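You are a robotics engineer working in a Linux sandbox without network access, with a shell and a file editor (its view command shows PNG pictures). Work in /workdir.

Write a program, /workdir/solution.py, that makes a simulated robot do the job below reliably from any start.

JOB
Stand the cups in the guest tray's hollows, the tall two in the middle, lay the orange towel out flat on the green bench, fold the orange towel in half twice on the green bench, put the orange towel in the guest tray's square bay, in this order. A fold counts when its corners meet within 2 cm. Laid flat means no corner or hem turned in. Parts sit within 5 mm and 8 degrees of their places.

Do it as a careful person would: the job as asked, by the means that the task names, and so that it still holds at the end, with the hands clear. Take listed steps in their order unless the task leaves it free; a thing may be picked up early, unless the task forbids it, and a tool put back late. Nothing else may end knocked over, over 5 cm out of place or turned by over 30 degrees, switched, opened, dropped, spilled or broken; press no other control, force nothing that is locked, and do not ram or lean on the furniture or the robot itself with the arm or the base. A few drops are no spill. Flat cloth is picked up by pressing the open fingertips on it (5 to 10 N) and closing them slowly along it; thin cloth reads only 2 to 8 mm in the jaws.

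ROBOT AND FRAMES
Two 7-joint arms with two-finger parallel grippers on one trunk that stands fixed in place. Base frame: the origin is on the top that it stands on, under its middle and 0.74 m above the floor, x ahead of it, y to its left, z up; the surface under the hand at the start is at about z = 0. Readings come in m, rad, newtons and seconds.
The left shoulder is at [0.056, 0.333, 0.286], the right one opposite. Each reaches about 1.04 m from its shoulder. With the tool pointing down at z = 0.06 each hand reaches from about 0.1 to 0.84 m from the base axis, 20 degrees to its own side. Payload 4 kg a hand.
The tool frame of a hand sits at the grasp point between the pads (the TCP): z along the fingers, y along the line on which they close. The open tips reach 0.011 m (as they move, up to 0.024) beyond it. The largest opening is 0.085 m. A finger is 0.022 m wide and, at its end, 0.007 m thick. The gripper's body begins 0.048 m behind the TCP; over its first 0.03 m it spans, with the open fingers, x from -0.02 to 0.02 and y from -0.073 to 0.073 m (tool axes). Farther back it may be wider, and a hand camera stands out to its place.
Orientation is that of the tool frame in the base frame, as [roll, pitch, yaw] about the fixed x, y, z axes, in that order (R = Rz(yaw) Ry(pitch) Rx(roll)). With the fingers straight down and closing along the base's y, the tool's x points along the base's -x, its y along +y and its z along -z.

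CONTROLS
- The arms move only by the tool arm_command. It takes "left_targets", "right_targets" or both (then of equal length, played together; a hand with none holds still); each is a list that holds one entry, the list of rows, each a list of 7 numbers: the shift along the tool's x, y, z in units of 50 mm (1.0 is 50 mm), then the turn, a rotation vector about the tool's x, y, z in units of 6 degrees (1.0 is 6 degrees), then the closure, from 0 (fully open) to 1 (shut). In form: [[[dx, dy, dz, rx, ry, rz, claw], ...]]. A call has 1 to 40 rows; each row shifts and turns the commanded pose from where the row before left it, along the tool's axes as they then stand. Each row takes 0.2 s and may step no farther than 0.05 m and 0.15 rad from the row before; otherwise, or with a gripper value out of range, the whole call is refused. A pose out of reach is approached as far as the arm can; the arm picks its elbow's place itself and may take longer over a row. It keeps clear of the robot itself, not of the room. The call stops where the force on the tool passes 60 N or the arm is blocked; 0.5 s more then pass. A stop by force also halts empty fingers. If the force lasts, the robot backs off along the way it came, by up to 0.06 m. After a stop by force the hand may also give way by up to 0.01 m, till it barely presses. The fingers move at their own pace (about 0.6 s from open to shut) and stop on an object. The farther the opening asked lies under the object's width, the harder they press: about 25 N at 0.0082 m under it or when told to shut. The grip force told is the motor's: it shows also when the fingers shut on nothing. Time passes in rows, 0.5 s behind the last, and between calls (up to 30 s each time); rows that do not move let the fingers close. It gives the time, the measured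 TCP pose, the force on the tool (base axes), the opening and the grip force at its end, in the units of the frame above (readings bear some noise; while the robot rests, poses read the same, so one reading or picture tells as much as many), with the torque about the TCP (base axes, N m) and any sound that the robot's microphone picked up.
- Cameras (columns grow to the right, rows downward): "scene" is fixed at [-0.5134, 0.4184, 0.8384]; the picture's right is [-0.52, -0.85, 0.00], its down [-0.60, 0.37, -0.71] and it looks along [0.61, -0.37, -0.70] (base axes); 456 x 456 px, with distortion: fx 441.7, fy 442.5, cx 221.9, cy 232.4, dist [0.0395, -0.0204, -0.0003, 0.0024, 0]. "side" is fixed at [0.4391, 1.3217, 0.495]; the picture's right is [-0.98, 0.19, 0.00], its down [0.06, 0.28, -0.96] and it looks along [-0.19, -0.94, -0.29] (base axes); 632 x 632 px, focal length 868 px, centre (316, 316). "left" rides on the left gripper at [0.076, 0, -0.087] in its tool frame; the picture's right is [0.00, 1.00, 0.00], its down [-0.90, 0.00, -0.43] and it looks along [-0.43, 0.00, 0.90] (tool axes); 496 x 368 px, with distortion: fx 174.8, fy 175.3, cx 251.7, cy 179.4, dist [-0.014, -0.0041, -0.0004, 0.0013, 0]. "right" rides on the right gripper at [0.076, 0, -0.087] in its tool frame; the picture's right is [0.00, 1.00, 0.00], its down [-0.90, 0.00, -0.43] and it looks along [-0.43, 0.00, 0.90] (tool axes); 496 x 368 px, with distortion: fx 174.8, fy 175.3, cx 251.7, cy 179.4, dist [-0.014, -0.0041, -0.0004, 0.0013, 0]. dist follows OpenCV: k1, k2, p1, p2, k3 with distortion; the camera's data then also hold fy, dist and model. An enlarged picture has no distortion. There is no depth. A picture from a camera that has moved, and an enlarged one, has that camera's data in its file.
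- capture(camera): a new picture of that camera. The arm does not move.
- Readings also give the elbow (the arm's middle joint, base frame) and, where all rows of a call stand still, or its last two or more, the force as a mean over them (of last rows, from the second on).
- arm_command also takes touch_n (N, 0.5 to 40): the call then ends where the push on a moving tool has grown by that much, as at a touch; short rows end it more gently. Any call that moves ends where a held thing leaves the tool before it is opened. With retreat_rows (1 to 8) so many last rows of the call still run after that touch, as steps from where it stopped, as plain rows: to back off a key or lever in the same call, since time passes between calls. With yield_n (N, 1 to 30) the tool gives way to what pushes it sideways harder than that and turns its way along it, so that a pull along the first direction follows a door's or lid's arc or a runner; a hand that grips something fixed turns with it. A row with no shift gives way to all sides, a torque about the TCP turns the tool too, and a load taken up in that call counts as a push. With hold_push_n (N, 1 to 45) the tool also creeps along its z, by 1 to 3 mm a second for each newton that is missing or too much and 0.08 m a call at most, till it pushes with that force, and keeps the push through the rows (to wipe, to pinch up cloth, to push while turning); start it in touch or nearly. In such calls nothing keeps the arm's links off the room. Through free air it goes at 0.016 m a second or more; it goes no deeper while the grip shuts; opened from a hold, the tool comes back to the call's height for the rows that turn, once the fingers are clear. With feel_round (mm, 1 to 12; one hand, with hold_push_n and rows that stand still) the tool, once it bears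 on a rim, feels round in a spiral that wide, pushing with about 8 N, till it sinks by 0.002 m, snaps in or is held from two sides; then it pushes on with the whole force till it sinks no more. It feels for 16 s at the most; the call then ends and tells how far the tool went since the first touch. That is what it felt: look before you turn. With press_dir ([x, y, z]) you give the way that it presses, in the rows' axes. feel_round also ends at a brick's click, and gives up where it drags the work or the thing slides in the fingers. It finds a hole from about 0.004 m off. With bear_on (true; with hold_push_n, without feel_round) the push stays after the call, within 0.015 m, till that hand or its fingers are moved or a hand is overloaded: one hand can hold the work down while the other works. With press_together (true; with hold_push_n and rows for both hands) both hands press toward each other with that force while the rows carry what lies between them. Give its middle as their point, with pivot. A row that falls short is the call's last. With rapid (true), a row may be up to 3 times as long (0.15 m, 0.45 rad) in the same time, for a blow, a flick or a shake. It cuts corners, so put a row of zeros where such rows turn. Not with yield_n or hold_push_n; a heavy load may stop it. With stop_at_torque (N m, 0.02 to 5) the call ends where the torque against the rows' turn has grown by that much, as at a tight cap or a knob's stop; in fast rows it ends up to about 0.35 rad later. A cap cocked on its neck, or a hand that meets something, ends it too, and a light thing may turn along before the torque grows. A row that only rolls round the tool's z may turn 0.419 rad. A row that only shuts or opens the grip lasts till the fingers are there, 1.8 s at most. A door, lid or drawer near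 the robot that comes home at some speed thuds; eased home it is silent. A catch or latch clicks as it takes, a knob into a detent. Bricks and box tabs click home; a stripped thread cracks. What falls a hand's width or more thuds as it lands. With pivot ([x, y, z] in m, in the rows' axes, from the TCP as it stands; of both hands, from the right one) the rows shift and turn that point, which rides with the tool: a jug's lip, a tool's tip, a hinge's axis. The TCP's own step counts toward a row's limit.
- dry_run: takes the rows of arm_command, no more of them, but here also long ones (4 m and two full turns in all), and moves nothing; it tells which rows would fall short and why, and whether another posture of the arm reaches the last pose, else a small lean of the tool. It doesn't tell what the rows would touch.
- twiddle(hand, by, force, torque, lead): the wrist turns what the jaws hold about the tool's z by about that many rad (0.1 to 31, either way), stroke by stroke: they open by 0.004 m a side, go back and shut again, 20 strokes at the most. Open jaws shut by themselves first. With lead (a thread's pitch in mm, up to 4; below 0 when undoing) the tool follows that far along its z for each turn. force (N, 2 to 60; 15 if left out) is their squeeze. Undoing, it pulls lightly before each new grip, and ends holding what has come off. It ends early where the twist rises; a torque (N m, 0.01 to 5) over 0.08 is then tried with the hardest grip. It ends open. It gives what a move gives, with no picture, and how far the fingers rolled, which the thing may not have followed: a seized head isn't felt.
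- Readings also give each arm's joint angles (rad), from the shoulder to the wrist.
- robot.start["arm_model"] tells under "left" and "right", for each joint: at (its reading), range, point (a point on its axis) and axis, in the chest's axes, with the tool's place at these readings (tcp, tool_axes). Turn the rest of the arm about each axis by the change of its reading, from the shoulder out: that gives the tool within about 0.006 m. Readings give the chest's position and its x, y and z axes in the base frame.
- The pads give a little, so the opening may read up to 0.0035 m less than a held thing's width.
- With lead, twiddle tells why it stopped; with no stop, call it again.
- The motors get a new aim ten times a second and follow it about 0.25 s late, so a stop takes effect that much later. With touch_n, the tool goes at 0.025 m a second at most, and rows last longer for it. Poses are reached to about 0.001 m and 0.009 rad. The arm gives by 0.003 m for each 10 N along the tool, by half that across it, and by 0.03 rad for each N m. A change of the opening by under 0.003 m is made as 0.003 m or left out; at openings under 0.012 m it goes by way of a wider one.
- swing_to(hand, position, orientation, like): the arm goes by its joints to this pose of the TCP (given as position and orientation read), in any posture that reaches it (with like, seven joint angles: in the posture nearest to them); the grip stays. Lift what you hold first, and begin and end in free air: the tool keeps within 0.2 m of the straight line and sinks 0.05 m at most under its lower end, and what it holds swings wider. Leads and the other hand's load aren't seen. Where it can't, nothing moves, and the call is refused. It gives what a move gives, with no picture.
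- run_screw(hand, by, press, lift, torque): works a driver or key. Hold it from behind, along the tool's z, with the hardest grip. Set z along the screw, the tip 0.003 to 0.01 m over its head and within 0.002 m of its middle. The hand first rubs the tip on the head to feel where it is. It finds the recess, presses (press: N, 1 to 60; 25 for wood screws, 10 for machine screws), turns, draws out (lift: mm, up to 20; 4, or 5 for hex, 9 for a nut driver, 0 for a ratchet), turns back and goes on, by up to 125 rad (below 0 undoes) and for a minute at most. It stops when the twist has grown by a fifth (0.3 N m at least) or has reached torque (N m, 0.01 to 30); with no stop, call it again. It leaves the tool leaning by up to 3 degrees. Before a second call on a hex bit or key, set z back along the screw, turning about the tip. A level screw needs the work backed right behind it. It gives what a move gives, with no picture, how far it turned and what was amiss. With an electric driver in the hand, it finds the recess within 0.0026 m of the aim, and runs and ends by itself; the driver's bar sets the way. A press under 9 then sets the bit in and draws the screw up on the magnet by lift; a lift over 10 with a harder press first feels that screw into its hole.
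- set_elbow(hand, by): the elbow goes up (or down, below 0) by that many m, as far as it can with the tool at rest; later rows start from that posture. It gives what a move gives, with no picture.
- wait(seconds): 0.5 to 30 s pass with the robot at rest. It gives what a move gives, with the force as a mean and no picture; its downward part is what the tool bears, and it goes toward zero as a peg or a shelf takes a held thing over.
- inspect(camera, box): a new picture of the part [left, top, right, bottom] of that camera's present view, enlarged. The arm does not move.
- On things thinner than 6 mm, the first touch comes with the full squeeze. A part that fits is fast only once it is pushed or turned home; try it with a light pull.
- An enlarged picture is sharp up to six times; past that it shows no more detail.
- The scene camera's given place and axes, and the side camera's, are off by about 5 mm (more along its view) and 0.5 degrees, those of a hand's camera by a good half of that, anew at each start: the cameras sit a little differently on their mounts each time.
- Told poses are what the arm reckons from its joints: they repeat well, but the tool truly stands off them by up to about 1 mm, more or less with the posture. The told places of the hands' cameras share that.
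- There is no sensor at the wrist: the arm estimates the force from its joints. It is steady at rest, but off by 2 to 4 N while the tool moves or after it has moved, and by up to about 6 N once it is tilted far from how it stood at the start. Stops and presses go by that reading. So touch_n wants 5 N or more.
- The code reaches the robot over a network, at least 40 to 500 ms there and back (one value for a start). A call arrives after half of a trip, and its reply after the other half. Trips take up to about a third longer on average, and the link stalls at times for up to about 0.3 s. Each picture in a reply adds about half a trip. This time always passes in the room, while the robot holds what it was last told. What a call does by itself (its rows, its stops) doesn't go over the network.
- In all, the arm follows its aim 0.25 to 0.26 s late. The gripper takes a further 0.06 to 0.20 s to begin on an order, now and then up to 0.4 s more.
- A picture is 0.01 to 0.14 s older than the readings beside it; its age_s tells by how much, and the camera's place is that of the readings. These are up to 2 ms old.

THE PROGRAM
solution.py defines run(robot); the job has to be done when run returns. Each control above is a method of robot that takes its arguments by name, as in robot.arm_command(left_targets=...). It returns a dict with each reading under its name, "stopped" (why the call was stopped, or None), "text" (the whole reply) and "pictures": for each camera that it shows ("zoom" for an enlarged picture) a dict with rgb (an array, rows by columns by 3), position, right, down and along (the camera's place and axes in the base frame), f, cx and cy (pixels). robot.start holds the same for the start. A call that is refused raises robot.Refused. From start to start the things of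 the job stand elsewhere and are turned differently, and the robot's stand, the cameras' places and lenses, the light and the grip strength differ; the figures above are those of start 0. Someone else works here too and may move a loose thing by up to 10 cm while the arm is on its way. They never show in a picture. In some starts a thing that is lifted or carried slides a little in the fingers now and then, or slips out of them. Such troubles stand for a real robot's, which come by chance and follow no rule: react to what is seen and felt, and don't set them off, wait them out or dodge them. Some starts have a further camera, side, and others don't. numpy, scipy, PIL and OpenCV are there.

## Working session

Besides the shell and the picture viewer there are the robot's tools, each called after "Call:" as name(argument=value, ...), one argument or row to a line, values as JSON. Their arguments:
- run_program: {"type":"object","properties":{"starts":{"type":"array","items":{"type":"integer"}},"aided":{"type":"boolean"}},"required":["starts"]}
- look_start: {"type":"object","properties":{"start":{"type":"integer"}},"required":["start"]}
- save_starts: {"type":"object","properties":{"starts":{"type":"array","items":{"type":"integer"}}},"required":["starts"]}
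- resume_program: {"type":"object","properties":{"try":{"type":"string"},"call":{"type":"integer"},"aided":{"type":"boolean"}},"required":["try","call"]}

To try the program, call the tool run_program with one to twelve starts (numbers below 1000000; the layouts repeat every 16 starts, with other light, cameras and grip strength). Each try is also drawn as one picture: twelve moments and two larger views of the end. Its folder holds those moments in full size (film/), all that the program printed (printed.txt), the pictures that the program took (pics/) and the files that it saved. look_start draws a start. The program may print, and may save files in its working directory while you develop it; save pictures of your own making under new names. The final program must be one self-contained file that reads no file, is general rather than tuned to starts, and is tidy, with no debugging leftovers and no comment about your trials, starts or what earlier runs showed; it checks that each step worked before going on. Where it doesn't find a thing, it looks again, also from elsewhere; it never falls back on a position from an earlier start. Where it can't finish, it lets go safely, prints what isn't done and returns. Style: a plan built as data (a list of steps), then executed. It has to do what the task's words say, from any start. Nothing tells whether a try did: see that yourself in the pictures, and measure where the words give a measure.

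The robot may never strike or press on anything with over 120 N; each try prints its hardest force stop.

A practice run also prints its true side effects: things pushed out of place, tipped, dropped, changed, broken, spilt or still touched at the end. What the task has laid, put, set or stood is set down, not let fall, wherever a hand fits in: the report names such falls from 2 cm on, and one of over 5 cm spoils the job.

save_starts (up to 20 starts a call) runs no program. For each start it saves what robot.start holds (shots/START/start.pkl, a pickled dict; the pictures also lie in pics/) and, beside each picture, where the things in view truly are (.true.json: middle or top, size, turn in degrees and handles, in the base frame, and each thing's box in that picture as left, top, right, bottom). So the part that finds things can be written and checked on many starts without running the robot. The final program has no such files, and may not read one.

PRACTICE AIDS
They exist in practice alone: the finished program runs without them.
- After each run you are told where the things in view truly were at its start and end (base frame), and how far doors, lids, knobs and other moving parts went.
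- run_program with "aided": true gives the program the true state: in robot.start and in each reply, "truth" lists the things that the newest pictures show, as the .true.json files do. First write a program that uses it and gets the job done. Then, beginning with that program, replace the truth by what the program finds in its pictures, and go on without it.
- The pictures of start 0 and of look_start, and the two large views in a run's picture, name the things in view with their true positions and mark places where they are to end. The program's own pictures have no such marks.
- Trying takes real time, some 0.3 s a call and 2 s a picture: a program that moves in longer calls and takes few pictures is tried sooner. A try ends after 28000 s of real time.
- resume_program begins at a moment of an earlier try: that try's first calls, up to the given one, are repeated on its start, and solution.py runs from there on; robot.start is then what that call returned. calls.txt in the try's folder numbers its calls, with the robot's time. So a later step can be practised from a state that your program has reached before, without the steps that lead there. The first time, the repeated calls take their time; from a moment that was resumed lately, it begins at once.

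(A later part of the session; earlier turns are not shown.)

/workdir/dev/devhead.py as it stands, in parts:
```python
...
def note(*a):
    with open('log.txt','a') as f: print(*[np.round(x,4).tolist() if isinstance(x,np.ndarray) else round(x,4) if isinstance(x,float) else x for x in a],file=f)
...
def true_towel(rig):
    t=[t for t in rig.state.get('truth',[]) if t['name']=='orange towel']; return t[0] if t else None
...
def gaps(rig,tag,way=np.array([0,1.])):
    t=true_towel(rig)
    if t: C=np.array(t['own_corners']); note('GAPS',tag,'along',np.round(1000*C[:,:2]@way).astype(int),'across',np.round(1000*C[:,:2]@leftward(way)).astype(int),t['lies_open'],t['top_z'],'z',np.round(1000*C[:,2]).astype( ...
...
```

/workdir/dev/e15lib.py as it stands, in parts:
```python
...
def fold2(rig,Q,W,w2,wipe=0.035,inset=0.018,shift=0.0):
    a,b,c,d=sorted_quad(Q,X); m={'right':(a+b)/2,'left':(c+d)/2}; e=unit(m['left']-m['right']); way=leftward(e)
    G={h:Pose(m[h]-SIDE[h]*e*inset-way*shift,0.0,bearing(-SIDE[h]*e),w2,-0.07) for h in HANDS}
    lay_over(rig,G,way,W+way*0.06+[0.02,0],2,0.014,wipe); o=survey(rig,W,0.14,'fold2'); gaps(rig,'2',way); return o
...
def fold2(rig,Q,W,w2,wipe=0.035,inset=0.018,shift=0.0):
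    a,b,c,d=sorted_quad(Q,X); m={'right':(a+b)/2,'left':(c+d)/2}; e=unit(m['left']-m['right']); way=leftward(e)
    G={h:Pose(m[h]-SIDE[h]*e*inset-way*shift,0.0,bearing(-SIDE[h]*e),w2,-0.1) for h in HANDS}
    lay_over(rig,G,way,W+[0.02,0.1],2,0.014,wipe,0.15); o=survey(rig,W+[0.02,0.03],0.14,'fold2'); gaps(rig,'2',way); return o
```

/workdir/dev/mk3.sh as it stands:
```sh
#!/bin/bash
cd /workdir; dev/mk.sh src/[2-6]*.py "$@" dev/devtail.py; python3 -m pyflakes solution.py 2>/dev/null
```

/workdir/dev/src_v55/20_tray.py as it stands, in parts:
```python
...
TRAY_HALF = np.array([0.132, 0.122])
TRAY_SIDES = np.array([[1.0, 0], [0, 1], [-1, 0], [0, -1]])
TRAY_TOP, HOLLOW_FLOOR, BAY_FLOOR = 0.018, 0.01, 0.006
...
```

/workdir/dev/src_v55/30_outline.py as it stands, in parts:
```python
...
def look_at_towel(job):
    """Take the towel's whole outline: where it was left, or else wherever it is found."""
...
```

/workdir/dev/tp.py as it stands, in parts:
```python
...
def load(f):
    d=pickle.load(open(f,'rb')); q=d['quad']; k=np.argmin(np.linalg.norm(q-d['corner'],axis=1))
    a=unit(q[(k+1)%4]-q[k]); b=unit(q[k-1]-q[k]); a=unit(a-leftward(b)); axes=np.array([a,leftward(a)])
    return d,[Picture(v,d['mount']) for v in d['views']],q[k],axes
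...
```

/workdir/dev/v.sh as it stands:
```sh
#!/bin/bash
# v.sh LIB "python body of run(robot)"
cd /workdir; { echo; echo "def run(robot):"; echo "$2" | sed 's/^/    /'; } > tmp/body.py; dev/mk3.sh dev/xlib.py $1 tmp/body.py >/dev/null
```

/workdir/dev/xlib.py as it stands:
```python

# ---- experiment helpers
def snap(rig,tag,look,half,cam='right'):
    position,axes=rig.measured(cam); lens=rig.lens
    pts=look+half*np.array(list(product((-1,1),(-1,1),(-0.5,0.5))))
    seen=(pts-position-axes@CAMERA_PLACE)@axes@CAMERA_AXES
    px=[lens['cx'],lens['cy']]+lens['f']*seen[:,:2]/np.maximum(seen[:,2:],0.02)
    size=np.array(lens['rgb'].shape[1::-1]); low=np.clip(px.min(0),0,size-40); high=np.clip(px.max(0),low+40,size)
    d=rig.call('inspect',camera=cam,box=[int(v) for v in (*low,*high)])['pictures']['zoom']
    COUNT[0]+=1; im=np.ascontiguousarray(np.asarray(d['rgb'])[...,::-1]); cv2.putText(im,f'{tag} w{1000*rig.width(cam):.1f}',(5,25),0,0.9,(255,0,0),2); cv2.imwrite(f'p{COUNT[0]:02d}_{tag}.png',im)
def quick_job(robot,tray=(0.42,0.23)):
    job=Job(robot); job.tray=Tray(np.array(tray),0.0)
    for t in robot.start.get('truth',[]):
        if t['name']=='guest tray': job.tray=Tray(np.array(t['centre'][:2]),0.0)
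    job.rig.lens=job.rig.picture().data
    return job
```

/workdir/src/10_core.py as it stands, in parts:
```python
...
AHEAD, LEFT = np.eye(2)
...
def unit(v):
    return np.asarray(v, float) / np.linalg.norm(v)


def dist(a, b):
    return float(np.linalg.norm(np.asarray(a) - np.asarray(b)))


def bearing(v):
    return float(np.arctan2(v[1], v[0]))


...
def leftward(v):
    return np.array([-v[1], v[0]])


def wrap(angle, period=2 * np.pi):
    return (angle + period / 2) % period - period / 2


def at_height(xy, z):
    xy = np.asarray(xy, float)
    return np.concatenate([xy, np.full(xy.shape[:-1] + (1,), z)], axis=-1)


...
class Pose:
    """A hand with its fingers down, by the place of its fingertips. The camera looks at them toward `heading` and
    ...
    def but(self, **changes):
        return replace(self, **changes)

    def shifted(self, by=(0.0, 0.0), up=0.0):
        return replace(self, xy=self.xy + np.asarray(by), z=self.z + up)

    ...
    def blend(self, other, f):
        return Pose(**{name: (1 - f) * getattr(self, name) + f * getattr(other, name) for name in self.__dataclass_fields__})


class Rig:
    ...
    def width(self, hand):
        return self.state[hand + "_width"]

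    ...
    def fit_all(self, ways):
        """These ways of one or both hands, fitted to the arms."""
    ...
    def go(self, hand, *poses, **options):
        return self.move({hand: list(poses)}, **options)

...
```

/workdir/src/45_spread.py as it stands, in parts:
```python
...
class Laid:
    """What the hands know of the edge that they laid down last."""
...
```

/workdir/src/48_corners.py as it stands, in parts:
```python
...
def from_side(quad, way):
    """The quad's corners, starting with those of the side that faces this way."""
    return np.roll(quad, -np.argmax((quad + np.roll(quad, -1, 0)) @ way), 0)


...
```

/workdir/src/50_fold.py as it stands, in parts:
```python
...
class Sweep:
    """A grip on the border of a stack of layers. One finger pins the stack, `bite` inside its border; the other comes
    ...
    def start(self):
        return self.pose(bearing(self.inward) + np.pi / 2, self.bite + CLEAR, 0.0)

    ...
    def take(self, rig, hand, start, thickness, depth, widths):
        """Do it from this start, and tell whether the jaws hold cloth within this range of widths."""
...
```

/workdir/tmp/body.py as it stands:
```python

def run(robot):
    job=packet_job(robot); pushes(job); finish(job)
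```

```bash
cd /workdir && cat dev/callno.py; sed -n 250,486p src/10_core.py
```

```text
import sys,glob
run,tag=sys.argv[1:3]
for d in sorted(glob.glob(f'/workdir/runs/{run}_start*'),key=lambda d:int(d.split('start')[1])):
    t=None; out=[]; calls=[l.split() for l in open(d+'/calls.txt') if l[0].isdigit()]
    for l in open(d+'/log.txt'):
        if l.startswith('  t'): t=float(l.split()[1])
        if l.startswith('TOWEL '+tag+' '): out.append(next((f'{c[0]}({c[1]}s)' for c in calls if float(c[1])>t and c[3]=='inspect'),None))
    print(d.split('/')[-1],out)
        else:
            fitted = {h: self.fit(h, way) for h, way in ways.items()}
        if not (fitted and all(fitted.values())):
            raise Trouble("the hands do not get there")
        return fitted

    def _poses(self, ways, step):
        poses = {h: [self.pose[h]] for h in ways}
        for goals in zip(*ways.values()):
            legs = [(poses[h][-1], goal) for h, goal in zip(ways, goals)]
            count = max(max(dist(a.position, b.position) / step,
                            dist((a.heading, a.lean, a.roll), (b.heading, b.lean, b.roll)) / 0.125) for a, b in legs)
            count = max(1, int(np.ceil(count - 1e-6)))
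            for h, (a, b) in zip(ways, legs):
                poses[h] += [a.blend(b, (i + 1) / count) for i in range(count)]
        return {h: p[1:] for h, p in poses.items()}

    def _rows(self, hand, poses):
        position, axes = self.aim[hand]
        rows = []
        for pose in poses:
            shift = axes.T @ (pose.position - position) / 0.05
            turn = Rotation.from_matrix(axes.T @ pose.axes).as_rotvec() / np.radians(6)
            claw = np.clip(1 - pose.opening / MAX_OPENING, 0, 1)
            rows.append([float(v) for v in (*shift, *turn, claw)])
            position, axes = pose.position, pose.axes
        return [rows]

    def call(self, control, **arguments):
        try:
            reply = getattr(self.robot, control)(**arguments)
        except self.robot.Refused as refusal:
            raise Trouble(f"{control} was refused ({refusal})")
        self.state.update(reply)
        note_reply(self, control, reply)  # DEV
        return reply

    def move(self, ways, step=0.04, pressing=False, **options):
        """Take each hand through its list of poses, together. Returns True where a touch or a lost
        load ended the move early; raises Trouble where an arm was blocked or fell short."""
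        poses = self._poses(ways, step)
        for first in range(0, len(next(iter(poses.values()))), 40):
            part = {h: p[first:first + 40] for h, p in poses.items()}
            reply = self.call("arm_command", **{h + "_targets": self._rows(h, p) for h, p in part.items()}, **options)
            astray = max(dist(self.measured(h)[0], p[-1].position) for h, p in part.items()) > 0.012
            for h, p in part.items():
                if reply["stopped"] or astray:
                    self._take_reading(h, p[-1].opening)
                else:
                    self._arrive(h, p[-1], 0.0 if pressing else 0.5)
            if reply["stopped"] and "blocked" not in reply["stopped"]:
                return True
            if reply["stopped"] or astray:
                raise Trouble("an arm did not get to its pose")
        return False

    def _arrive(self, hand, goal, share):
        """Keep track of the pose that the robot aims at, which the next rows start from."""
        position, axes = self.measured(hand)
        lag = Rotation.from_matrix(goal.axes.T @ axes).as_rotvec()
        self.aim[hand] = (goal.position + share * (position - goal.position),
                          goal.axes @ Rotation.from_rotvec(share * lag).as_matrix())
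        self.pose[hand] = goal

    def go(self, hand, *poses, **options):
        return self.move({hand: list(poses)}, **options)

    def within_reach(self, hand, pose):
        """This pose, shifted toward the shoulder or away from it as far as the arm needs."""
        out = self.wrist_offset(hand, pose)
        limits = np.sqrt(np.maximum(np.square(WRIST_RANGE) - out[2] ** 2, 0))
        return pose.shifted(unit(out[:2]) * np.clip(np.hypot(*out[:2]), *limits) - out[:2])

    def upright(self, hand, pose):
        """This pose without its lean, under the same place of the wrist."""
        return pose.but(xy=(self.shoulder[hand] + self.wrist_offset(hand, pose))[:2], lean=0.0, roll=0.0)

    def round_shoulder(self, hand, start, end, f, wider=0.0):
        """The pose at share f of the way from start to end, with the wrist on a curve round the shoulder."""
        a, b = (self.wrist_offset(hand, p)[:2] for p in (start, end))
        out = (1 - f) * np.hypot(*a) + f * np.hypot(*b) + wider * np.sin(np.pi * f)
        pose = start.blend(end, f)
        wrist = out * toward((1 - f) * bearing(a) + f * bearing(b))
        return self.within_reach(hand, pose.shifted(wrist - self.wrist_offset(hand, pose)[:2]))

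    def way_over(self, hand, start, goal):
        """The way from one pose to another, upright and over everything on the bench."""
        ends = [p.but(z=max(p.z, ABOVE)) for p in (start, goal)]
        way = [self.round_shoulder(hand, *ends, f) for f in np.linspace(0, 1, 6)]
        if abs(goal.heading - start.heading) > 1:
            way[1:-1] = [self.within_reach(hand, self.upright(hand, p)) for p in way[1:-1]]
        return way + [goal]

    def travel(self, goals):
        self.move({h: self.way_over(h, self.pose[h], goal) for h, goal in goals.items()}, step=0.042)
        for h in goals:
            self.raise_elbow(h)

    def raise_elbow(self, hand):
        """Bring the elbow back over the arm if it has swung out."""
        if abs(self.state[hand + "_joint angles"][4]) > ELBOW_SWING:
            self.call("set_elbow", hand=hand, by=0.3)
            self._take_reading(hand, self.pose[hand].opening)

    def parked(self, hand, heading):
        return Pose(np.array([0.38, 0.48 * SIDE[hand]]), 0.22, SIDE[hand] * np.clip(SIDE[hand] * heading, 0.7, 6.3))

    def park(self, hand):
        goal = self.parked(hand, self.pose[hand].heading)
        if dist(self.pose[hand].position, goal.position) > 0.01:
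            self.travel({hand: goal})

    def approach(self, goals):
        """Travel so that the hands do their turning while they are well apart."""
        self.park("right")
        if "right" not in goals:
            return self.travel(goals)
        left = goals.get("left", self.parked("left", self.pose["left"].heading))
        self.travel({"left": left, "right": self.parked("right", goals["right"].heading)})
        self.travel({"right": goals["right"]})

    def unwind(self, hand):
        """Bring the arm to the posture that all moves reckon with: shoulder forward, elbow up."""
        angles = self.state[hand + "_joint angles"]
        if angles[1] < -0.3 or angles[5] < 0 or max(abs(angles[2]), abs(angles[4])) > 2.2:
            angle = np.clip(bearing(self.wrist_offset(hand, self.pose[hand])), -0.6, 0.6)
            ready = Pose(self.shoulder[hand][:2] + 0.38 * toward(angle), 0.3, angle + SIDE[hand] * 1.0)
            self.call("swing_to", hand=hand, position=ready.position.tolist(), like=[-angle, 0.4, 0, 1.5, 0, 1.3, np.pi - 1.0],
                      orientation=Rotation.from_matrix(ready.axes).as_euler("xyz").tolist())
            self._take_reading(hand, self.pose[hand].opening)

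    def look_from(self, xy, z, turn=None):
        """Hold the left hand open over this place, or as near as it gets. `turn` is its heading from the arm's bearing."""
        if turn is None:
            turn = np.clip(self.wrist_turn("left", self.pose["left"]), 0.3, 5.9)
        self.park("right")
        self.unwind("left")
        self.travel({"left": self.within_reach("left", Pose(np.asarray(xy), z, bearing(xy - self.shoulder["left"][:2]) + turn))})

    def picture(self):
        return Picture(self.call("capture", camera="left")["pictures"]["left"], self.mount)

    def close_up(self, points):
        """An enlarged picture that holds these points."""
        self.lens = self.lens or self.picture().data
        position, axes = self.measured("left")
        seen = (points - position - axes @ CAMERA_PLACE) @ axes @ CAMERA_AXES
        pixels = [self.lens["cx"], self.lens["cy"]] + self.lens["f"] * seen[:, :2] / np.maximum(seen[:, 2:], 0.02)
        size = np.array(self.lens["rgb"].shape[1::-1])
        low = np.clip(pixels.min(0), 0, size - 40)
        high = np.clip(pixels.max(0), low + 40, size)
        return Picture(self.call("inspect", camera="left", box=[int(v) for v in (*low, *high)])["pictures"]["zoom"], self.mount)


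# ---------------------------------------------------------------- pictures

class Picture:
    """A picture with its camera. `mount` corrects the camera's told place (m) and axes (rad)."""

    def __init__(self, data, mount=None):
        self.data = data
        self.rgb = np.asarray(data["rgb"], np.float32)
        self.axes = np.stack([data["right"], data["down"], data["along"]], axis=1).astype(float)
        self.position = np.array(data["position"], float)
        if mount is not None:
            self.position = self.position + self.axes @ mount[:3]
            self.axes = self.axes @ Rotation.from_rotvec(mount[3:]).as_matrix()
        self.focal = np.array([data["f"], data.get("fy", data["f"])])
        self.centre = np.array([data["cx"], data["cy"]])

    def project(self, points):
        seen = (points - self.position) @ self.axes
        depth = np.maximum(seen[..., 2], 1e-3)
        x, y = np.clip(seen[..., 0] / depth, -2, 2), np.clip(seen[..., 1] / depth, -2, 2)
        if self.data.get("dist") is not None:
            k1, k2, p1, p2, k3 = self.data["dist"]
            r2 = x * x + y * y
            k = 1 + r2 * (k1 + r2 * (k2 + r2 * k3))
            x, y = (x * k + 2 * p1 * x * y + p2 * (r2 + 2 * x * x), y * k + p1 * (r2 + 2 * y * y) + 2 * p2 * x * y)
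        return self.centre + self.focal * np.stack([x, y], axis=-1)

    def on_plane(self, pixels, z):
        """Where pixels of an enlarged picture lie at height z."""
        rays = at_height((pixels - self.centre) / self.focal, 1.0) @ self.axes.T
        return (self.position + rays * ((z - self.position[2]) / rays[..., 2])[..., None])[..., :2]

    def sample(self, points):
        """The colours at a grid of points, and which of these are in the picture."""
        pixels = self.project(points).astype(np.float32)
        inside = np.all((pixels >= 1) & (pixels <= np.array(self.rgb.shape[1::-1]) - 2), axis=-1)
        colours = cv2.remap(self.rgb, pixels[..., 0], pixels[..., 1], cv2.INTER_LINEAR, borderMode=cv2.BORDER_REPLICATE)
        return colours, inside


def redness(rgb):
    return np.log((rgb[..., 0] + 3) / (rgb[..., 1] + 3))


def yellowness(rgb):
    return np.log((rgb[..., 1] + 3) / (rgb[..., 2] + 3))


class TopView:
    """A picture laid out on the plane at height z: rows run along x, columns along y."""

    def __init__(self, picture, centre, half, z, cell=0.001):
        self.picture, self.cell = picture, cell
        self.origin = np.asarray(centre, float) - half
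        counts = np.round(2 * np.broadcast_to(half, 2) / cell).astype(int) + 1
        self.grid = self.origin + cell * np.stack(np.indices(counts), axis=-1)
        self.rgb, self.seen = picture.sample(at_height(self.grid, z))
        smooth = cv2.GaussianBlur(self.rgb, (0, 0), 0.8)
        red, yellow = redness(smooth), yellowness(smooth)
        green = self.seen & (red < 0.08) & (red > -0.25) & (yellow - red > 0.13)
        self.bench = np.median(smooth[green], axis=0) if green.sum() > 200 else np.array([130.0, 140.0, 118.0])
        self.red = red - redness(self.bench)
        self.yellow = yellow - yellowness(self.bench)

    def place(self, cells):
        return self.origin + self.cell * np.asarray(cells, float)

    def value(self, field, xy):
        cells = (np.asarray(xy) - self.origin) / self.cell
        return ndimage.map_coordinates(np.asarray(field, np.float32), np.moveaxis(cells, -1, 0), order=1)


def square(centre, half, z):
    return at_height(centre + half * np.array([[1, 1], [1, -1], [-1, -1], [-1, 1]]), z)


def disc(radius):
    return cv2.getStructuringElement(cv2.MORPH_ELLIPSE, (2 * radius + 1, 2 * radius + 1))


def opened(mask, radius):
    return cv2.morphologyEx(mask.astype(np.uint8), cv2.MORPH_OPEN, disc(radius)) > 0
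```

```bash
cd /workdir && cat dev/x12.py | head -32; head -5 runs/056_start68/calls.txt; python3 dev/trk.py 056 69 71 73 74 65 | grep -v "SIZE\|BAY" | cut -c1-150 | awk '/start/{n=0} {n++} n<9'
```

```text
def packet_job(robot,folds=2):
    job=quick_job(robot); job.folds=folds
    t=true_towel(job.rig); job.towel_left=(np.array(t['centre'][:2]),0.14 if folds==2 else 0.18)
    C=np.array(t['own_corners']); job.laid=Laid(job.work,-np.sign(C[:,0].mean()-t['centre'][0]),False)
    look_at_towel(job); job.open_corner=C[:,:2].mean(0); return job
def carry(job,bite=0.029,aside=0.025,depth=0.004,bay=True,most=0.03):
    rig=job.rig; note('VAR carry',bite,aside,depth)
    way = max(TRAY_SIDES @ job.tray.axes, key=lambda side: side @ LEFT)
    a, b, c, d = from_side(job.towel.quad, way)
    aside*=job.laid.onward
    sweep = Sweep((a + b) / 2+aside*unit(b-a), leftward(unit(b - a)), bite, 2 * LAYER)
    lifted = Pose(sweep.pin + 0.02 * way, 0.015, sweep.start.heading, 0.0)
    end = Pose(job.tray.bay + way * (dist(a + b, c + d) / 4 - bite + 0.012)+aside*leftward(way) if bay else sweep.pin+0.09*way, 0.01+BAY_FLOOR*bay,
               lifted.heading + wrap(bearing(-way) - bearing(sweep.inward)), 0.0)
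    rim = (end.xy - job.tray.centre) @ way + TRAY_HALF[1] if bay else 0.02
    apart = end.shifted(way * 0.012).but(opening=0.04)
    off = [end.blend(apart, 0.5), apart, apart, apart, apart.shifted(up=0.02), apart.shifted(up=0.08)]
    poses = rig.fit_all({"left": [sweep.start, lifted] + [end.shifted(-way * run).but(z=z) for run, z in (
        (rim + 0.04, 0.04), (max(rim - 0.03,0.04), 0.04), (0.03, 0.028), (0, end.z))]+off})["left"]
    if not sweep.take(rig, "left", poses[0], 2.7 * LAYER, depth, most): return
    job.towel_left = (job.tray.bay if bay else job.towel.centre+0.09*way), 0.14
    rig.go("left", *poses[1:], step=0.015); gaps(rig, 'free')
def brush(job,z,floor,opening=0.06,aside=0.0,outside=0.02,tag='brushed'):
    rig=job.rig; t=true_towel(rig); note('VAR brush',z,opening,aside,outside)
    c=np.array(t['centre'][:2])+[-job.laid.onward*aside,0]
    a,b=c+[0,0.072+outside],c-[0,0.085]
    ps=rig.fit_all({'left':[Pose(p,h,np.pi/2,opening) for p,h in ((a,ABOVE),(a,floor+z+0.02),(a,floor+z),(b,floor+z),(b,floor+z+0.08))]})['left']
    rig.approach({'left':ps[0]}); rig.go('left',*ps[1:],step=0.015); gaps(rig,tag)
def finish(job):
    look_at_towel(job); things(job.rig,'end')
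def brushes(job):
1 3.6 s arm_command
2 5.7 s arm_command
3 8.0 s set_elbow
4 8.1 s capture
5 10.5 s arm_command
056_start65
  fold1    [3, -5, 1] [5, -4, 6]
    HELD [0.0032]
  2        [486, -258, 1] [4, -5, 0] [-2, -7, 4] [-10, 9, 21] top 0.036 gap 29/20
    VAR comb
  2        [487, -256, 1] [4, -6, 0] [-2, -8, 3] [-5, 2, 12] top 0.035 gap 17/12
    HELD [0.0036]
  pinched  [486, -262, 1] [4, -5, 0] [-2, -7, 4] [-4, 7, 11] top 0.036 gap 18/14
056_start69
  fold1    [4, 1, 2] [5, -1, 7]
    HELD [0.0029]
  2        [484, -217, 1] [4, 2, 2] [-3, -7, 3] [-10, -1, 11] top 0.031 gap 17/14
    HELD [0.0094]
  pinched  [484, -220, 1] [5, 1, 2] [-2, -6, 3] [-9, -1, 11] top 0.032 gap 17/14
  bay      [528, 170, 7] [4, 2, 2] [-2, -3, 2] [-10, 9, 8] top 0.037 gap 17/16
    VAR slide
056_start71
  fold1    [5, -5, 1] [-4, 6, 0]
    HELD [0.0031]
  2        [484, -212, 1] [6, -5, 0] [0, 0, 11] [3, -5, 9] top 0.022 gap 13/8
    HELD [0.0062]
  pinched  [481, -218, 1] [5, -6, 0] [1, 3, 11] [2, -5, 9] top 0.025 gap 15/10
  bay      [532, 170, 7] [6, -1, 0] [3, 15, 8] [3, -2, 8] top 0.026 gap 18/17
    VAR comb
056_start73
  fold1    [1, -2, 3] [1, -5, 2]
    HELD [0.0035]
  2        [468, -133, 1] [2, -2, 1] [-2, -7, 4] [-2, -5, 12] top 0.031 gap 13/7
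    HELD [0.0029]
  pinched  [466, -140, 1] [2, -2, 1] [-2, -7, 5] [4, 4, 13] top 0.034 gap 15/13
  2        [465, -146, 1] [2, -2, 1] [-1, -6, 6] [5, 9, 11] top 0.032 gap 17/16
    HELD [0.0035]
056_start74
  fold1    [2, -4, 5] [3, -7, 1]
    HELD [0.0027]
  2        [478, -226, 1] [2, -4, 1] [0, -8, 5] [-2, -3, 10] top 0.019 gap 11/8
    HELD [0.0032]
  pinched  [475, -233, 1] [2, -4, 2] [0, -8, 5] [2, 3, 11] top 0.03 gap 13/11
  bay      [511, 166, 7] [2, -1, 2] [0, -5, 6] [6, 11, 11] top 0.026 gap 18/17
    VAR slide
```

```bash
cd /workdir && python3 dev/callno.py 056 fold2; python3 dev/callno.py 056 fold1
cat > dev/x13.py <<'EOF'

RUN=int(os.getcwd().split('/')[-1].split('_')[0]) if '_start' in os.getcwd() else 0
def packet_job(robot,folds=2):
    job=quick_job(robot); job.folds=folds
    t=true_towel(job.rig); job.towel_left=(np.array(t['centre'][:2]),0.14 if folds==2 else 0.18)
    C=np.array(t['own_corners']); job.laid=Laid(job.work,-np.sign(C[:,0].mean()-t['centre'][0]),False)
    look_at_towel(job); return job
def carry(job,bite=0.029,aside=0.025,depth=0.004,step=0.0024,bay=True,thick=0.0032,over=0.04,snaps=False):
    rig=job.rig; note('VAR carry',bite,aside,depth,step,over)
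    way = max(TRAY_SIDES @ job.tray.axes, key=lambda side: side @ LEFT)
    a, b, c, d = from_side(job.towel.quad, way)
    aside*=job.laid.onward
    sweep = Sweep((a + b) / 2+aside*unit(b-a), leftward(unit(b - a)), bite, step)
    lifted = Pose(sweep.pin + 0.02 * way, 0.015, sweep.start.heading, 0.0)
    end = Pose(job.tray.bay + way * (dist(a + b, c + d) / 4 - bite + 0.012)+0.8*aside*leftward(way), 0.01+BAY_FLOOR,
               lifted.heading + wrap(bearing(-way) - bearing(sweep.inward)), 0.0)
    rim = (end.xy - job.tray.centre) @ way + TRAY_HALF[1]
    apart = end.shifted(way * 0.012).but(opening=0.04)
    off = [end.blend(apart, 0.5), apart, apart, apart, apart.shifted(up=0.02), apart.shifted(up=0.08)]
    poses = rig.fit_all({"left": [sweep.start, lifted] + [end.shifted(-way * run).but(z=z) for run, z in (
        (rim + 0.04, over), (rim - 0.03, over), (0.03, 0.028), (0, end.z))]+off})["left"]
    if not sweep.take(rig, "left", poses[0], thick, depth, (0.001,0.02)): return
    if snaps: snap(rig,'pinched',at_height(sweep.pin,0.01),0.05,'left')
    rig.go("left", *poses[1:3], step=0.015); gaps(rig,'dragged'); note('HELD',rig.width('left'))
    rig.go("left", *poses[3:6], step=0.015); gaps(rig,'carried')
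    if snaps: snap(rig,'carried',at_height(end.xy,0.01),0.05,'left')
    rig.go("left", *poses[6:], step=0.015); gaps(rig, 'free')
EOF
dev/v.sh dev/x13.py "V=[dict(step=0.0012),dict(step=0.0),dict(step=0.0012,depth=0.007),dict(bite=0.04,step=0.0012),dict(bite=0.02,step=0.0012)]
job=packet_job(robot); carry(job,snaps=True,**V[(RUN-57)%len(V)])"
```

```text
056_start64 ['141(367.7s)', '159(408.6s)']
056_start65 ['154(379.6s)', '165(402.4s)']
056_start66 ['138(370.7s)']
056_start67 ['142(414.5s)', '155(449.9s)', '173(495.1s)']
056_start68 ['139(343.4s)', '157(384.1s)', '165(411.0s)']
056_start69 ['148(419.1s)']
056_start70 ['137(310.4s)', '155(348.2s)']
056_start71 ['141(377.8s)']
056_start72 ['139(389.9s)']
056_start73 ['145(352.0s)', '163(391.3s)']
056_start74 ['142(356.9s)']
056_start75 ['139(387.3s)', '157(433.2s)', '165(462.1s)', '173(489.8s)', '380(1095.0s)', '393(1128.6s)']
056_start64 ['113(302.2s)']
056_start65 ['124(314.4s)']
056_start66 ['111(305.2s)']
056_start67 ['115(346.6s)']
056_start68 ['112(282.9s)']
056_start69 ['121(352.2s)']
056_start70 ['109(252.0s)']
056_start71 ['114(314.7s)']
056_start72 ['112(323.7s)']
056_start73 ['119(298.8s)']
056_start74 ['114(294.5s)']
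056_start75 ['111(314.3s)', '352(1021.5s)']
```

Call:
resume_program(
  try="056_start68",
  call=139,
  aided=true,
)

```text
start 68: the program ran to its end; ended at 370 s after 11 calls; force stops 0; side effects: none; picture: runs/057_start68/film.png
truly, at the start (base frame, m): low tasting cup middle [0.155, 0.342, 0.014], turned 88.0 degrees; tall aroma cup middle [0.181, 0.006, 0.025], turned 109.0 degrees; tall aroma cup middle [0.198, 0.269, 0.025], turned -162.0 degrees; low tasting cup middle [0.084, 0.056, 0.014], turned 172.0 degrees; orange towel middle [0.407, -0.25, 0.018], its own corners [[0.402, -0.143, 0.001], [0.374, -0.229, 0.001], [0.336, -0.345, 0.019], [0.503, -0.209, 0.019]], 24% lying open; green bench top [0.345, -0.195, 0.0], turned -90.0 degrees; guest tray's square bay top [0.452, 0.23, 0.006], turned -90.0 degrees; guest tray middle [0.42, 0.23, 0.009], turned -90.0 degrees; red tape gun middle [0.254, 0.552, 0.029], turned 5.0 degrees
truly, at the end (base frame, m): low tasting cup middle [0.325, 0.318, 0.024], turned 98.0 degrees; tall aroma cup middle [0.327, 0.202, 0.035], turned 110.0 degrees; tall aroma cup middle [0.327, 0.256, 0.035], turned -162.0 degrees; low tasting cup middle [0.325, 0.141, 0.024], turned 172.0 degrees; orange towel middle [0.455, 0.215, 0.011], its own corners [[0.529, 0.178, 0.014], [0.518, 0.145, 0.007], [0.521, 0.147, 0.012], [0.515, 0.143, 0.014]], 28% lying open; green bench top [0.345, -0.195, 0.0], turned -90.0 degrees; guest tray's square bay top [0.452, 0.23, 0.006], turned -90.0 degrees; guest tray middle [0.42, 0.23, 0.009], turned -90.0 degrees; folded teal t-shirt middle [0.33, -0.61, 0.031], turned -89.0 degrees; folded teal t-shirt middle [0.34, -0.606, 0.01], turned -91.0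 degrees; red tape gun middle [0.254, 0.552, 0.029], turned 5.0 degrees; teal t-shirt middle [0.629, -0.624, 0.032], its own corners (two of the hem, then the upper outer ends) [[0.611, -0.685, 0.007], [0.605, -0.625, 0.006], [0.609, -0.542, 0.006], [0.662, -0.693, 0.006]], the middle of its top edge [0.649, -0.57, 0.011], 22% lying open; bamboo basket middle [0.62, -0.63, 0.03], turned -90.0 degrees
truly, parts that move: brown carton right bottom flap turns from 90 (shut) to 0 (open) degrees: -0 at the start, -0 to -0 on the way, -0 at the end; brown carton right wall turns from 90 (shut) to 0 (open) degrees: 2 at the start, 2 to 2 on the way, 2 at the end; brown carton right top flap turns from 90 (shut) to 0 (open) degrees: -0 at the start, -0 to -0 on the way, -0 at the end; brown carton back bottom flap turns from 90 (shut) to 0 (open) degrees: 0 at the start, 0 to 0 on the way, 0 at the end; brown carton back top flap turns from 90 (shut) to 0 (open) degrees: 0 at the start, 0 to 0 on the way, 0 at the end; brown carton back wall turns from 90 (shut) to 0 (open) degrees: 178 at the start, 178 to 178 on the way, 178 at the end
```

```bash
cd /workdir; ls runs | tail -3; python3 dev/trk.py 057 | cut -c1-150; grep -E "TOUCH|Error" runs/057*/log.txt
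```

```text
056_start74
056_start75
057_start68
057_start68
  2        [486, -211, 1] [5, 0, 5] [0, -4, 7] [-5, 1, 13] top 0.034 gap 14/10
    SIZE [140, 140, 135, 137] [3, 1, 1, 3]
    VAR carry 0.029 0.025 0.004 0.0012 0.04
    HELD [0.002]
  pinched  [482, -229, 1] [5, 0, 5] [-1, -3, 8] [7, 19, 12] top 0.032 gap 24/23
  dragged  [508, -58, 1] [4, 0, 5] [-1, -3, 7] [12, 28, 9] top 0.052 gap 34/34
    HELD 0.002
  carried  [518, 145, 7] [3, 1, 5] [-3, -2, 7] [10, 34, 8] top 0.038 gap 38/38
  free     [518, 145, 7] [3, 2, 5] [-3, -2, 7] [11, 33, 7] top 0.036 gap 38/38
TOUCH 0.0029 0.024 0.0256 [-0.4, 1.1, 5.1]
```

```bash
cd /workdir && ls runs/057_start68 runs/056_start68 | tr '\n' ' '; cat dev/pm.py; python3 - <<'EOF'
import cv2,glob,numpy as np
fs=sorted(glob.glob('/workdir/runs/057_start68/v*.png'))+sorted(glob.glob('/workdir/runs/057_start68/p0*.png'))
import pickle
c=pickle.load(open(sorted(glob.glob('/workdir/runs/056_start68/c*fold2.pkl'))[0],'rb'))
d=pickle.load(open(sorted(glob.glob('/workdir/runs/057_start68/v*.pkl'))[0],'rb'))
ims=[np.asarray(d['rgb'])[...,::-1]]+[cv2.imread(f) for f in fs[1:]]
ims=[cv2.resize(i,(int(i.shape[1]*480/i.shape[0]),480)) for i in ims]
cv2.imwrite('/workdir/tmp/m.png',np.hstack(ims))
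EOF
```

```text
runs/056_start68: c21_fold1.pkl c22_fold1.pkl c24_fold2.pkl calls.txt film film.png k01_row.pkl k02_survey.pkl k03_hover.pkl k04_row.pkl k05_survey.pkl k06_hover.pkl k07_row.pkl k08_survey.pkl k09_hover.pkl k10_row.pkl k11_survey.pkl k12_hover.pkl k13_row.pkl k14_row.pkl log.txt pics printed.txt solution.py v15_s.pkl v15_s.png v16_plan.pkl v16_plan.png v17_s.pkl v17_s.png v18_plan.pkl v18_plan.png v19_s.pkl v19_s.png v20_fold1.pkl v20_fold1.png v23_fold2.pkl v23_fold2.png v25_fold2.pkl v25_fold2.png v26_fold2.pkl v26_fold2.png v27_s.pkl v27_s.png v28_plan.pkl v28_plan.png v29_s.pkl v29_s.png v30_plan.pkl v30_plan.png v31_s.pkl v31_s.png v32_plan.pkl v32_plan.png v33_s.pkl v33_s.png v34_plan.pkl v34_plan.png v35_s.pkl v35_s.png v36_s.pkl v36_s.png v37_plan.pkl v37_plan.png v38_s.pkl v38_s.png v39_plan.pkl v39_plan.png v40_s.pkl v40_s.png v41_plan.pkl v41_plan.png v42_s.pkl v42_s.png v43_plan.pkl v43_plan.png v44_s.pkl v44_s.png v45_plan.pkl v45_plan.png v46_s.pkl v46_s.png v47_s.pkl v47_s.png v48_plan.pkl v48_plan.png v49_s.pkl v49_s.png v50_plan.pkl v50_plan.png v51_s.pkl v51_s.png v52_plan.pkl v52_plan.png v53_s.pkl v53_s.png v54_plan.pkl v54_plan.png v55_s.pkl v55_s.png  runs/057_start68: calls.txt film film.png log.txt p02_pinched.png p03_carried.png pics printed.txt solution.py v01_fold2.pkl v01_fold2.png import sys,glob
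from PIL import Image
d=sys.argv[1] if len(sys.argv)>1 and sys.argv[1]!='-' else sorted(glob.glob('/workdir/runs/*'))[-1]
n=int(sys.argv[2]) if len(sys.argv)>2 else 5; w=int(sys.argv[3]) if len(sys.argv)>3 else 360; h=w*3//4
fs=sorted(glob.glob(d+'/p*.png')); W=Image.new('RGB',(n*w,h*((len(fs)+n-1)//n)))
for i,f in enumerate(fs):
    im=Image.open(f).convert('RGB'); im.thumbnail((w,h)); W.paste(im,(w*(i%n),h*(i//n)))
W.save('/workdir/tmp/m.png')
```

View /workdir/tmp/m.png

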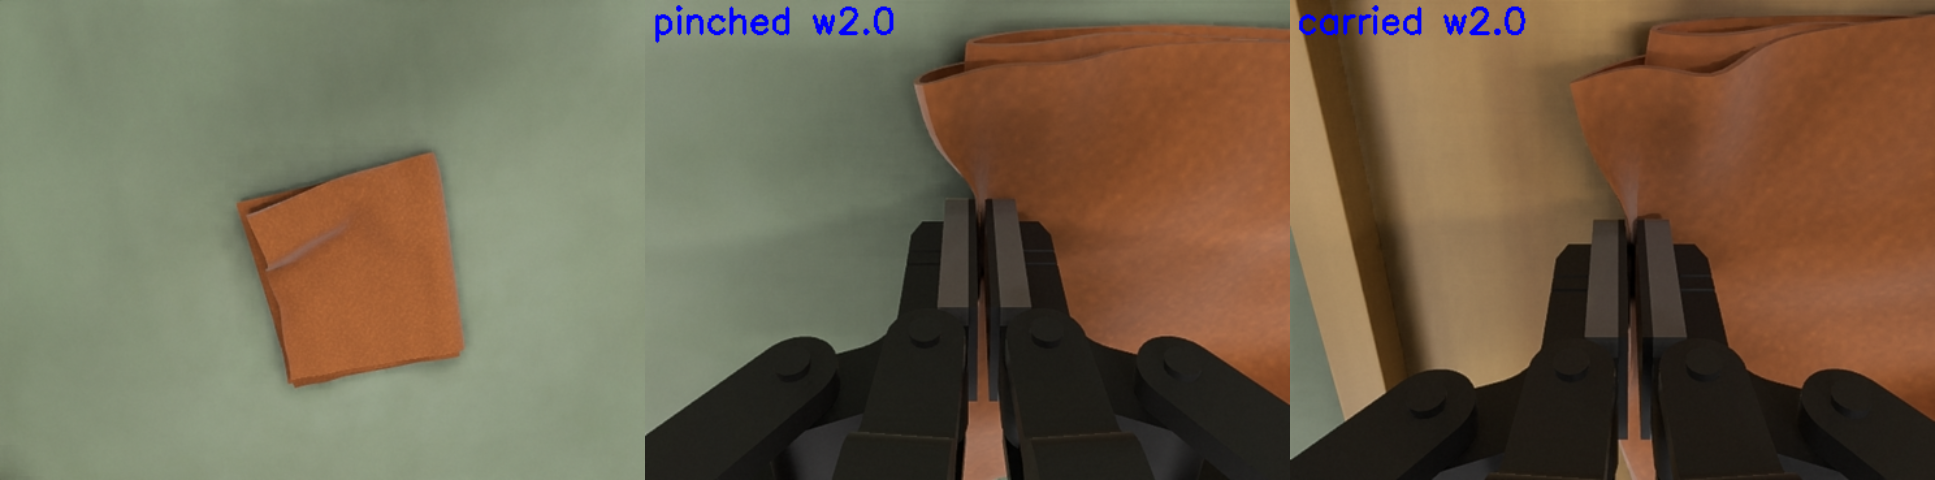

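Call:
resume_program(
  try="056_start68",
  call=139,
  aided=true,
)

```text
start 68: the program ran to its end; ended at 369 s after 11 calls; force stops 0; side effects: none; picture: runs/058_start68/film.png
truly, at the start (base frame, m): low tasting cup middle [0.155, 0.342, 0.014], turned 88.0 degrees; tall aroma cup middle [0.181, 0.006, 0.025], turned 109.0 degrees; tall aroma cup middle [0.198, 0.269, 0.025], turned -162.0 degrees; low tasting cup middle [0.084, 0.056, 0.014], turned 172.0 degrees; orange towel middle [0.407, -0.25, 0.018], its own corners [[0.402, -0.143, 0.001], [0.374, -0.229, 0.001], [0.336, -0.345, 0.019], [0.503, -0.209, 0.019]], 24% lying open; green bench top [0.345, -0.195, 0.0], turned -90.0 degrees; guest tray's square bay top [0.452, 0.23, 0.006], turned -90.0 degrees; guest tray middle [0.42, 0.23, 0.009], turned -90.0 degrees; red tape gun middle [0.254, 0.552, 0.029], turned 5.0 degrees
truly, at the end (base frame, m): low tasting cup middle [0.325, 0.318, 0.024], turned 98.0 degrees; tall aroma cup middle [0.327, 0.202, 0.035], turned 110.0 degrees; tall aroma cup middle [0.327, 0.256, 0.035], turned -162.0 degrees; low tasting cup middle [0.325, 0.141, 0.024], turned 172.0 degrees; orange towel middle [0.452, 0.222, 0.011], its own corners [[0.518, 0.172, 0.017], [0.513, 0.146, 0.007], [0.517, 0.148, 0.013], [0.507, 0.155, 0.014]], 27% lying open; green bench top [0.345, -0.195, 0.0], turned -90.0 degrees; guest tray's square bay top [0.452, 0.23, 0.006], turned -90.0 degrees; guest tray middle [0.42, 0.23, 0.009], turned -90.0 degrees; folded teal t-shirt middle [0.33, -0.61, 0.031], turned -89.0 degrees; folded teal t-shirt middle [0.34, -0.606, 0.01], turned -91.0 degrees; red tape gun middle [0.254, 0.552, 0.029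], turned 5.0 degrees; teal t-shirt middle [0.629, -0.624, 0.032], its own corners (two of the hem, then the upper outer ends) [[0.611, -0.685, 0.007], [0.605, -0.625, 0.006], [0.609, -0.542, 0.006], [0.662, -0.693, 0.006]], the middle of its top edge [0.649, -0.57, 0.011], 22% lying open; bamboo basket middle [0.62, -0.63, 0.03], turned -90.0 degrees
```

Call:
resume_program(
  try="056_start68",
  call=139,
  aided=true,
)

```text
start 68: the program ran to its end; ended at 369 s after 11 calls; force stops 0; side effects: none; picture: runs/059_start68/film.png
truly, at the start (base frame, m): low tasting cup middle [0.155, 0.342, 0.014], turned 88.0 degrees; tall aroma cup middle [0.181, 0.006, 0.025], turned 109.0 degrees; tall aroma cup middle [0.198, 0.269, 0.025], turned -162.0 degrees; low tasting cup middle [0.084, 0.056, 0.014], turned 172.0 degrees; orange towel middle [0.407, -0.25, 0.018], its own corners [[0.402, -0.143, 0.001], [0.374, -0.229, 0.001], [0.336, -0.345, 0.019], [0.503, -0.209, 0.019]], 24% lying open; green bench top [0.345, -0.195, 0.0], turned -90.0 degrees; guest tray's square bay top [0.452, 0.23, 0.006], turned -90.0 degrees; guest tray middle [0.42, 0.23, 0.009], turned -90.0 degrees; red tape gun middle [0.254, 0.552, 0.029], turned 5.0 degrees
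truly, at the end (base frame, m): low tasting cup middle [0.325, 0.318, 0.024], turned 98.0 degrees; tall aroma cup middle [0.327, 0.202, 0.035], turned 110.0 degrees; tall aroma cup middle [0.327, 0.256, 0.035], turned -162.0 degrees; low tasting cup middle [0.325, 0.141, 0.024], turned 172.0 degrees; orange towel middle [0.45, 0.225, 0.01], its own corners [[0.505, 0.162, 0.02], [0.515, 0.154, 0.007], [0.518, 0.158, 0.012], [0.503, 0.155, 0.014]], 27% lying open; green bench top [0.345, -0.195, 0.0], turned -90.0 degrees; guest tray's square bay top [0.452, 0.23, 0.006], turned -90.0 degrees; guest tray middle [0.42, 0.23, 0.009], turned -90.0 degrees; folded teal t-shirt middle [0.33, -0.61, 0.031], turned -89.0 degrees; folded teal t-shirt middle [0.34, -0.606, 0.01], turned -91.0 degrees; red tape gun middle [0.254, 0.552, 0.029], turned 5.0 degrees; teal t-shirt middle [0.629, -0.624, 0.032], its own corners (two of the hem, then the upper outer ends) [[0.611, -0.685, 0.007], [0.605, -0.625, 0.006], [0.609, -0.542, 0.006], [0.662, -0.693, 0.006]], the middle of its top edge [0.649, -0.57, 0.011], 22% lying open; bamboo basket middle [0.62, -0.63, 0.03], turned -90.0 degrees
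```

Call:
resume_program(
  try="056_start68",
  call=139,
  aided=true,
)

```text
start 68: the program ran to its end; ended at 369 s after 11 calls; force stops 0; side effects: none; picture: runs/060_start68/film.png
truly, at the start (base frame, m): low tasting cup middle [0.155, 0.342, 0.014], turned 88.0 degrees; tall aroma cup middle [0.181, 0.006, 0.025], turned 109.0 degrees; tall aroma cup middle [0.198, 0.269, 0.025], turned -162.0 degrees; low tasting cup middle [0.084, 0.056, 0.014], turned 172.0 degrees; orange towel middle [0.407, -0.25, 0.018], its own corners [[0.402, -0.143, 0.001], [0.374, -0.229, 0.001], [0.336, -0.345, 0.019], [0.503, -0.209, 0.019]], 24% lying open; green bench top [0.345, -0.195, 0.0], turned -90.0 degrees; guest tray's square bay top [0.452, 0.23, 0.006], turned -90.0 degrees; guest tray middle [0.42, 0.23, 0.009], turned -90.0 degrees; red tape gun middle [0.254, 0.552, 0.029], turned 5.0 degrees
truly, at the end (base frame, m): low tasting cup middle [0.325, 0.318, 0.024], turned 98.0 degrees; tall aroma cup middle [0.327, 0.202, 0.035], turned 110.0 degrees; tall aroma cup middle [0.327, 0.256, 0.035], turned -162.0 degrees; low tasting cup middle [0.325, 0.141, 0.024], turned 172.0 degrees; orange towel middle [0.452, 0.226, 0.011], its own corners [[0.52, 0.179, 0.017], [0.52, 0.162, 0.007], [0.524, 0.163, 0.012], [0.517, 0.164, 0.014]], 26% lying open; green bench top [0.345, -0.195, 0.0], turned -90.0 degrees; guest tray's square bay top [0.452, 0.23, 0.006], turned -90.0 degrees; guest tray middle [0.42, 0.23, 0.009], turned -90.0 degrees; folded teal t-shirt middle [0.33, -0.61, 0.031], turned -89.0 degrees; folded teal t-shirt middle [0.34, -0.606, 0.01], turned -91.0 degrees; red tape gun middle [0.254, 0.552,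 0.029], turned 5.0 degrees; teal t-shirt middle [0.629, -0.624, 0.032], its own corners (two of the hem, then the upper outer ends) [[0.611, -0.685, 0.007], [0.605, -0.625, 0.006], [0.609, -0.542, 0.006], [0.662, -0.693, 0.006]], the middle of its top edge [0.649, -0.57, 0.011], 22% lying open; bamboo basket middle [0.62, -0.63, 0.03], turned -90.0 degrees
```

Call:
resume_program(
  try="056_start68",
  call=139,
  aided=true,
)

```text
start 68: the program ran to its end; ended at 362 s after 7 calls; force stops 0; side effects: none; picture: runs/061_start68/film.png
truly, at the start (base frame, m): low tasting cup middle [0.155, 0.342, 0.014], turned 88.0 degrees; tall aroma cup middle [0.181, 0.006, 0.025], turned 109.0 degrees; tall aroma cup middle [0.198, 0.269, 0.025], turned -162.0 degrees; low tasting cup middle [0.084, 0.056, 0.014], turned 172.0 degrees; orange towel middle [0.407, -0.25, 0.018], its own corners [[0.402, -0.143, 0.001], [0.374, -0.229, 0.001], [0.336, -0.345, 0.019], [0.503, -0.209, 0.019]], 24% lying open; green bench top [0.345, -0.195, 0.0], turned -90.0 degrees; guest tray's square bay top [0.452, 0.23, 0.006], turned -90.0 degrees; guest tray middle [0.42, 0.23, 0.009], turned -90.0 degrees; red tape gun middle [0.254, 0.552, 0.029], turned 5.0 degrees
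truly, at the end (base frame, m): low tasting cup middle [0.325, 0.318, 0.024], turned 98.0 degrees; tall aroma cup middle [0.327, 0.202, 0.035], turned 110.0 degrees; tall aroma cup middle [0.327, 0.256, 0.035], turned -162.0 degrees; low tasting cup middle [0.325, 0.141, 0.024], turned 172.0 degrees; orange towel middle [0.421, -0.149, 0.004], its own corners [[0.481, -0.212, 0.014], [0.484, -0.215, 0.001], [0.488, -0.214, 0.006], [0.483, -0.218, 0.008]], 27% lying open; green bench top [0.345, -0.195, 0.0], turned -90.0 degrees; guest tray's square bay top [0.452, 0.23, 0.006], turned -90.0 degrees; folded teal t-shirt middle [0.33, -0.61, 0.031], turned -89.0 degrees; folded teal t-shirt middle [0.34, -0.606, 0.01], turned -91.0 degrees; guest tray middle [0.42, 0.23, 0.009], turned -90.0 degrees; teal t-shirt middle [0.629, -0.624, 0.032], its own corners (two of the hem, then the upper outer ends) [[0.611, -0.685, 0.007], [0.605, -0.625, 0.006], [0.609, -0.542, 0.006], [0.662, -0.693, 0.006]], the middle of its top edge [0.649, -0.57, 0.011], 22% lying open; bamboo basket middle [0.62, -0.63, 0.03], turned -90.0 degrees
```

```bash
cd /workdir; python3 dev/trk.py 058,059,060,061 | grep -v SIZE | cut -c1-150; grep -E "TOUCH|Error" runs/05[89]*/log.txt runs/06*/log.txt
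```

```text
058_start68
  2        [486, -211, 1] [5, 0, 5] [0, -4, 7] [-5, 1, 13] top 0.034 gap 14/10
    VAR carry 0.029 0.025 0.004 0.0 0.04
    HELD [0.0076]
  pinched  [480, -221, 1] [4, 0, 5] [-4, 1, 7] [-4, 6, 11] top 0.02 gap 13/10
  dragged  [506, -55, 1] [3, 0, 5] [-5, 5, 7] [4, 19, 10] top 0.051 gap 22/19
    HELD 0.0028
  carried  [513, 144, 7] [4, 2, 6] [-6, 10, 7] [5, 28, 12] top 0.026 gap 31/28
  free     [513, 146, 7] [4, 2, 6] [-6, 9, 7] [5, 26, 10] top 0.025 gap 28/26
059_start68
  2        [486, -211, 1] [5, 0, 5] [0, -4, 7] [-5, 1, 13] top 0.034 gap 14/10
    VAR carry 0.029 0.025 0.007 0.0012 0.04
    HELD [0.0048]
  pinched  [472, -228, 1] [4, 0, 5] [-4, 3, 8] [0, 13, 15] top 0.024 gap 20/14
  dragged  [505, -46, 1] [4, 1, 5] [-5, 4, 8] [-1, 13, 10] top 0.056 gap 16/13
    HELD 0.0028
  carried  [516, 157, 7] [3, 4, 6] [-10, 8, 7] [-7, 14, 12] top 0.033 gap 20/16
  free     [515, 154, 7] [3, 4, 5] [-12, 1, 7] [-10, 8, 13] top 0.025 gap 18/15
060_start68
  2        [486, -211, 1] [5, 0, 5] [0, -4, 7] [-5, 1, 13] top 0.034 gap 14/10
    VAR carry 0.04 0.025 0.004 0.0012 0.04
    HELD [0.0036]
  pinched  [488, -214, 1] [4, 1, 5] [-1, -3, 6] [-2, 5, 13] top 0.027 gap 14/8
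  dragged  [516, -27, 1] [5, 0, 5] [-1, -4, 8] [0, 9, 11] top 0.061 gap 14/13
    HELD 0.0036
  carried  [520, 161, 7] [3, 1, 4] [-3, 2, 7] [-1, 18, 11] top 0.036 gap 21/18
  free     [520, 162, 7] [4, 1, 5] [-3, 2, 7] [0, 17, 10] top 0.027 gap 20/17
061_start68
  2        [486, -211, 1] [5, 0, 5] [0, -4, 7] [-5, 1, 13] top 0.034 gap 14/10
    VAR carry 0.02 0.025 0.004 0.0012 0.04
    HELD [0.0]
  pinched  [485, -214, 1] [4, 0, 5] [-1, -4, 7] [-3, 1, 12] top 0.021 gap 12/7
runs/058_start68/log.txt:TOUCH 0.0026 0.0 0.0066 [-0.9, 1.5, 4.3]
runs/059_start68/log.txt:TOUCH 0.0026 0.024 0.0296 [-0.9, 1.7, 4.5]
runs/060_start68/log.txt:TOUCH 0.0021 0.0197 0.0266 [-0.9, 1.0, 3.2]
runs/061_start68/log.txt:TOUCH 0.0033 0.0293 0.0316 [-1.1, 1.0, 5.3]
```

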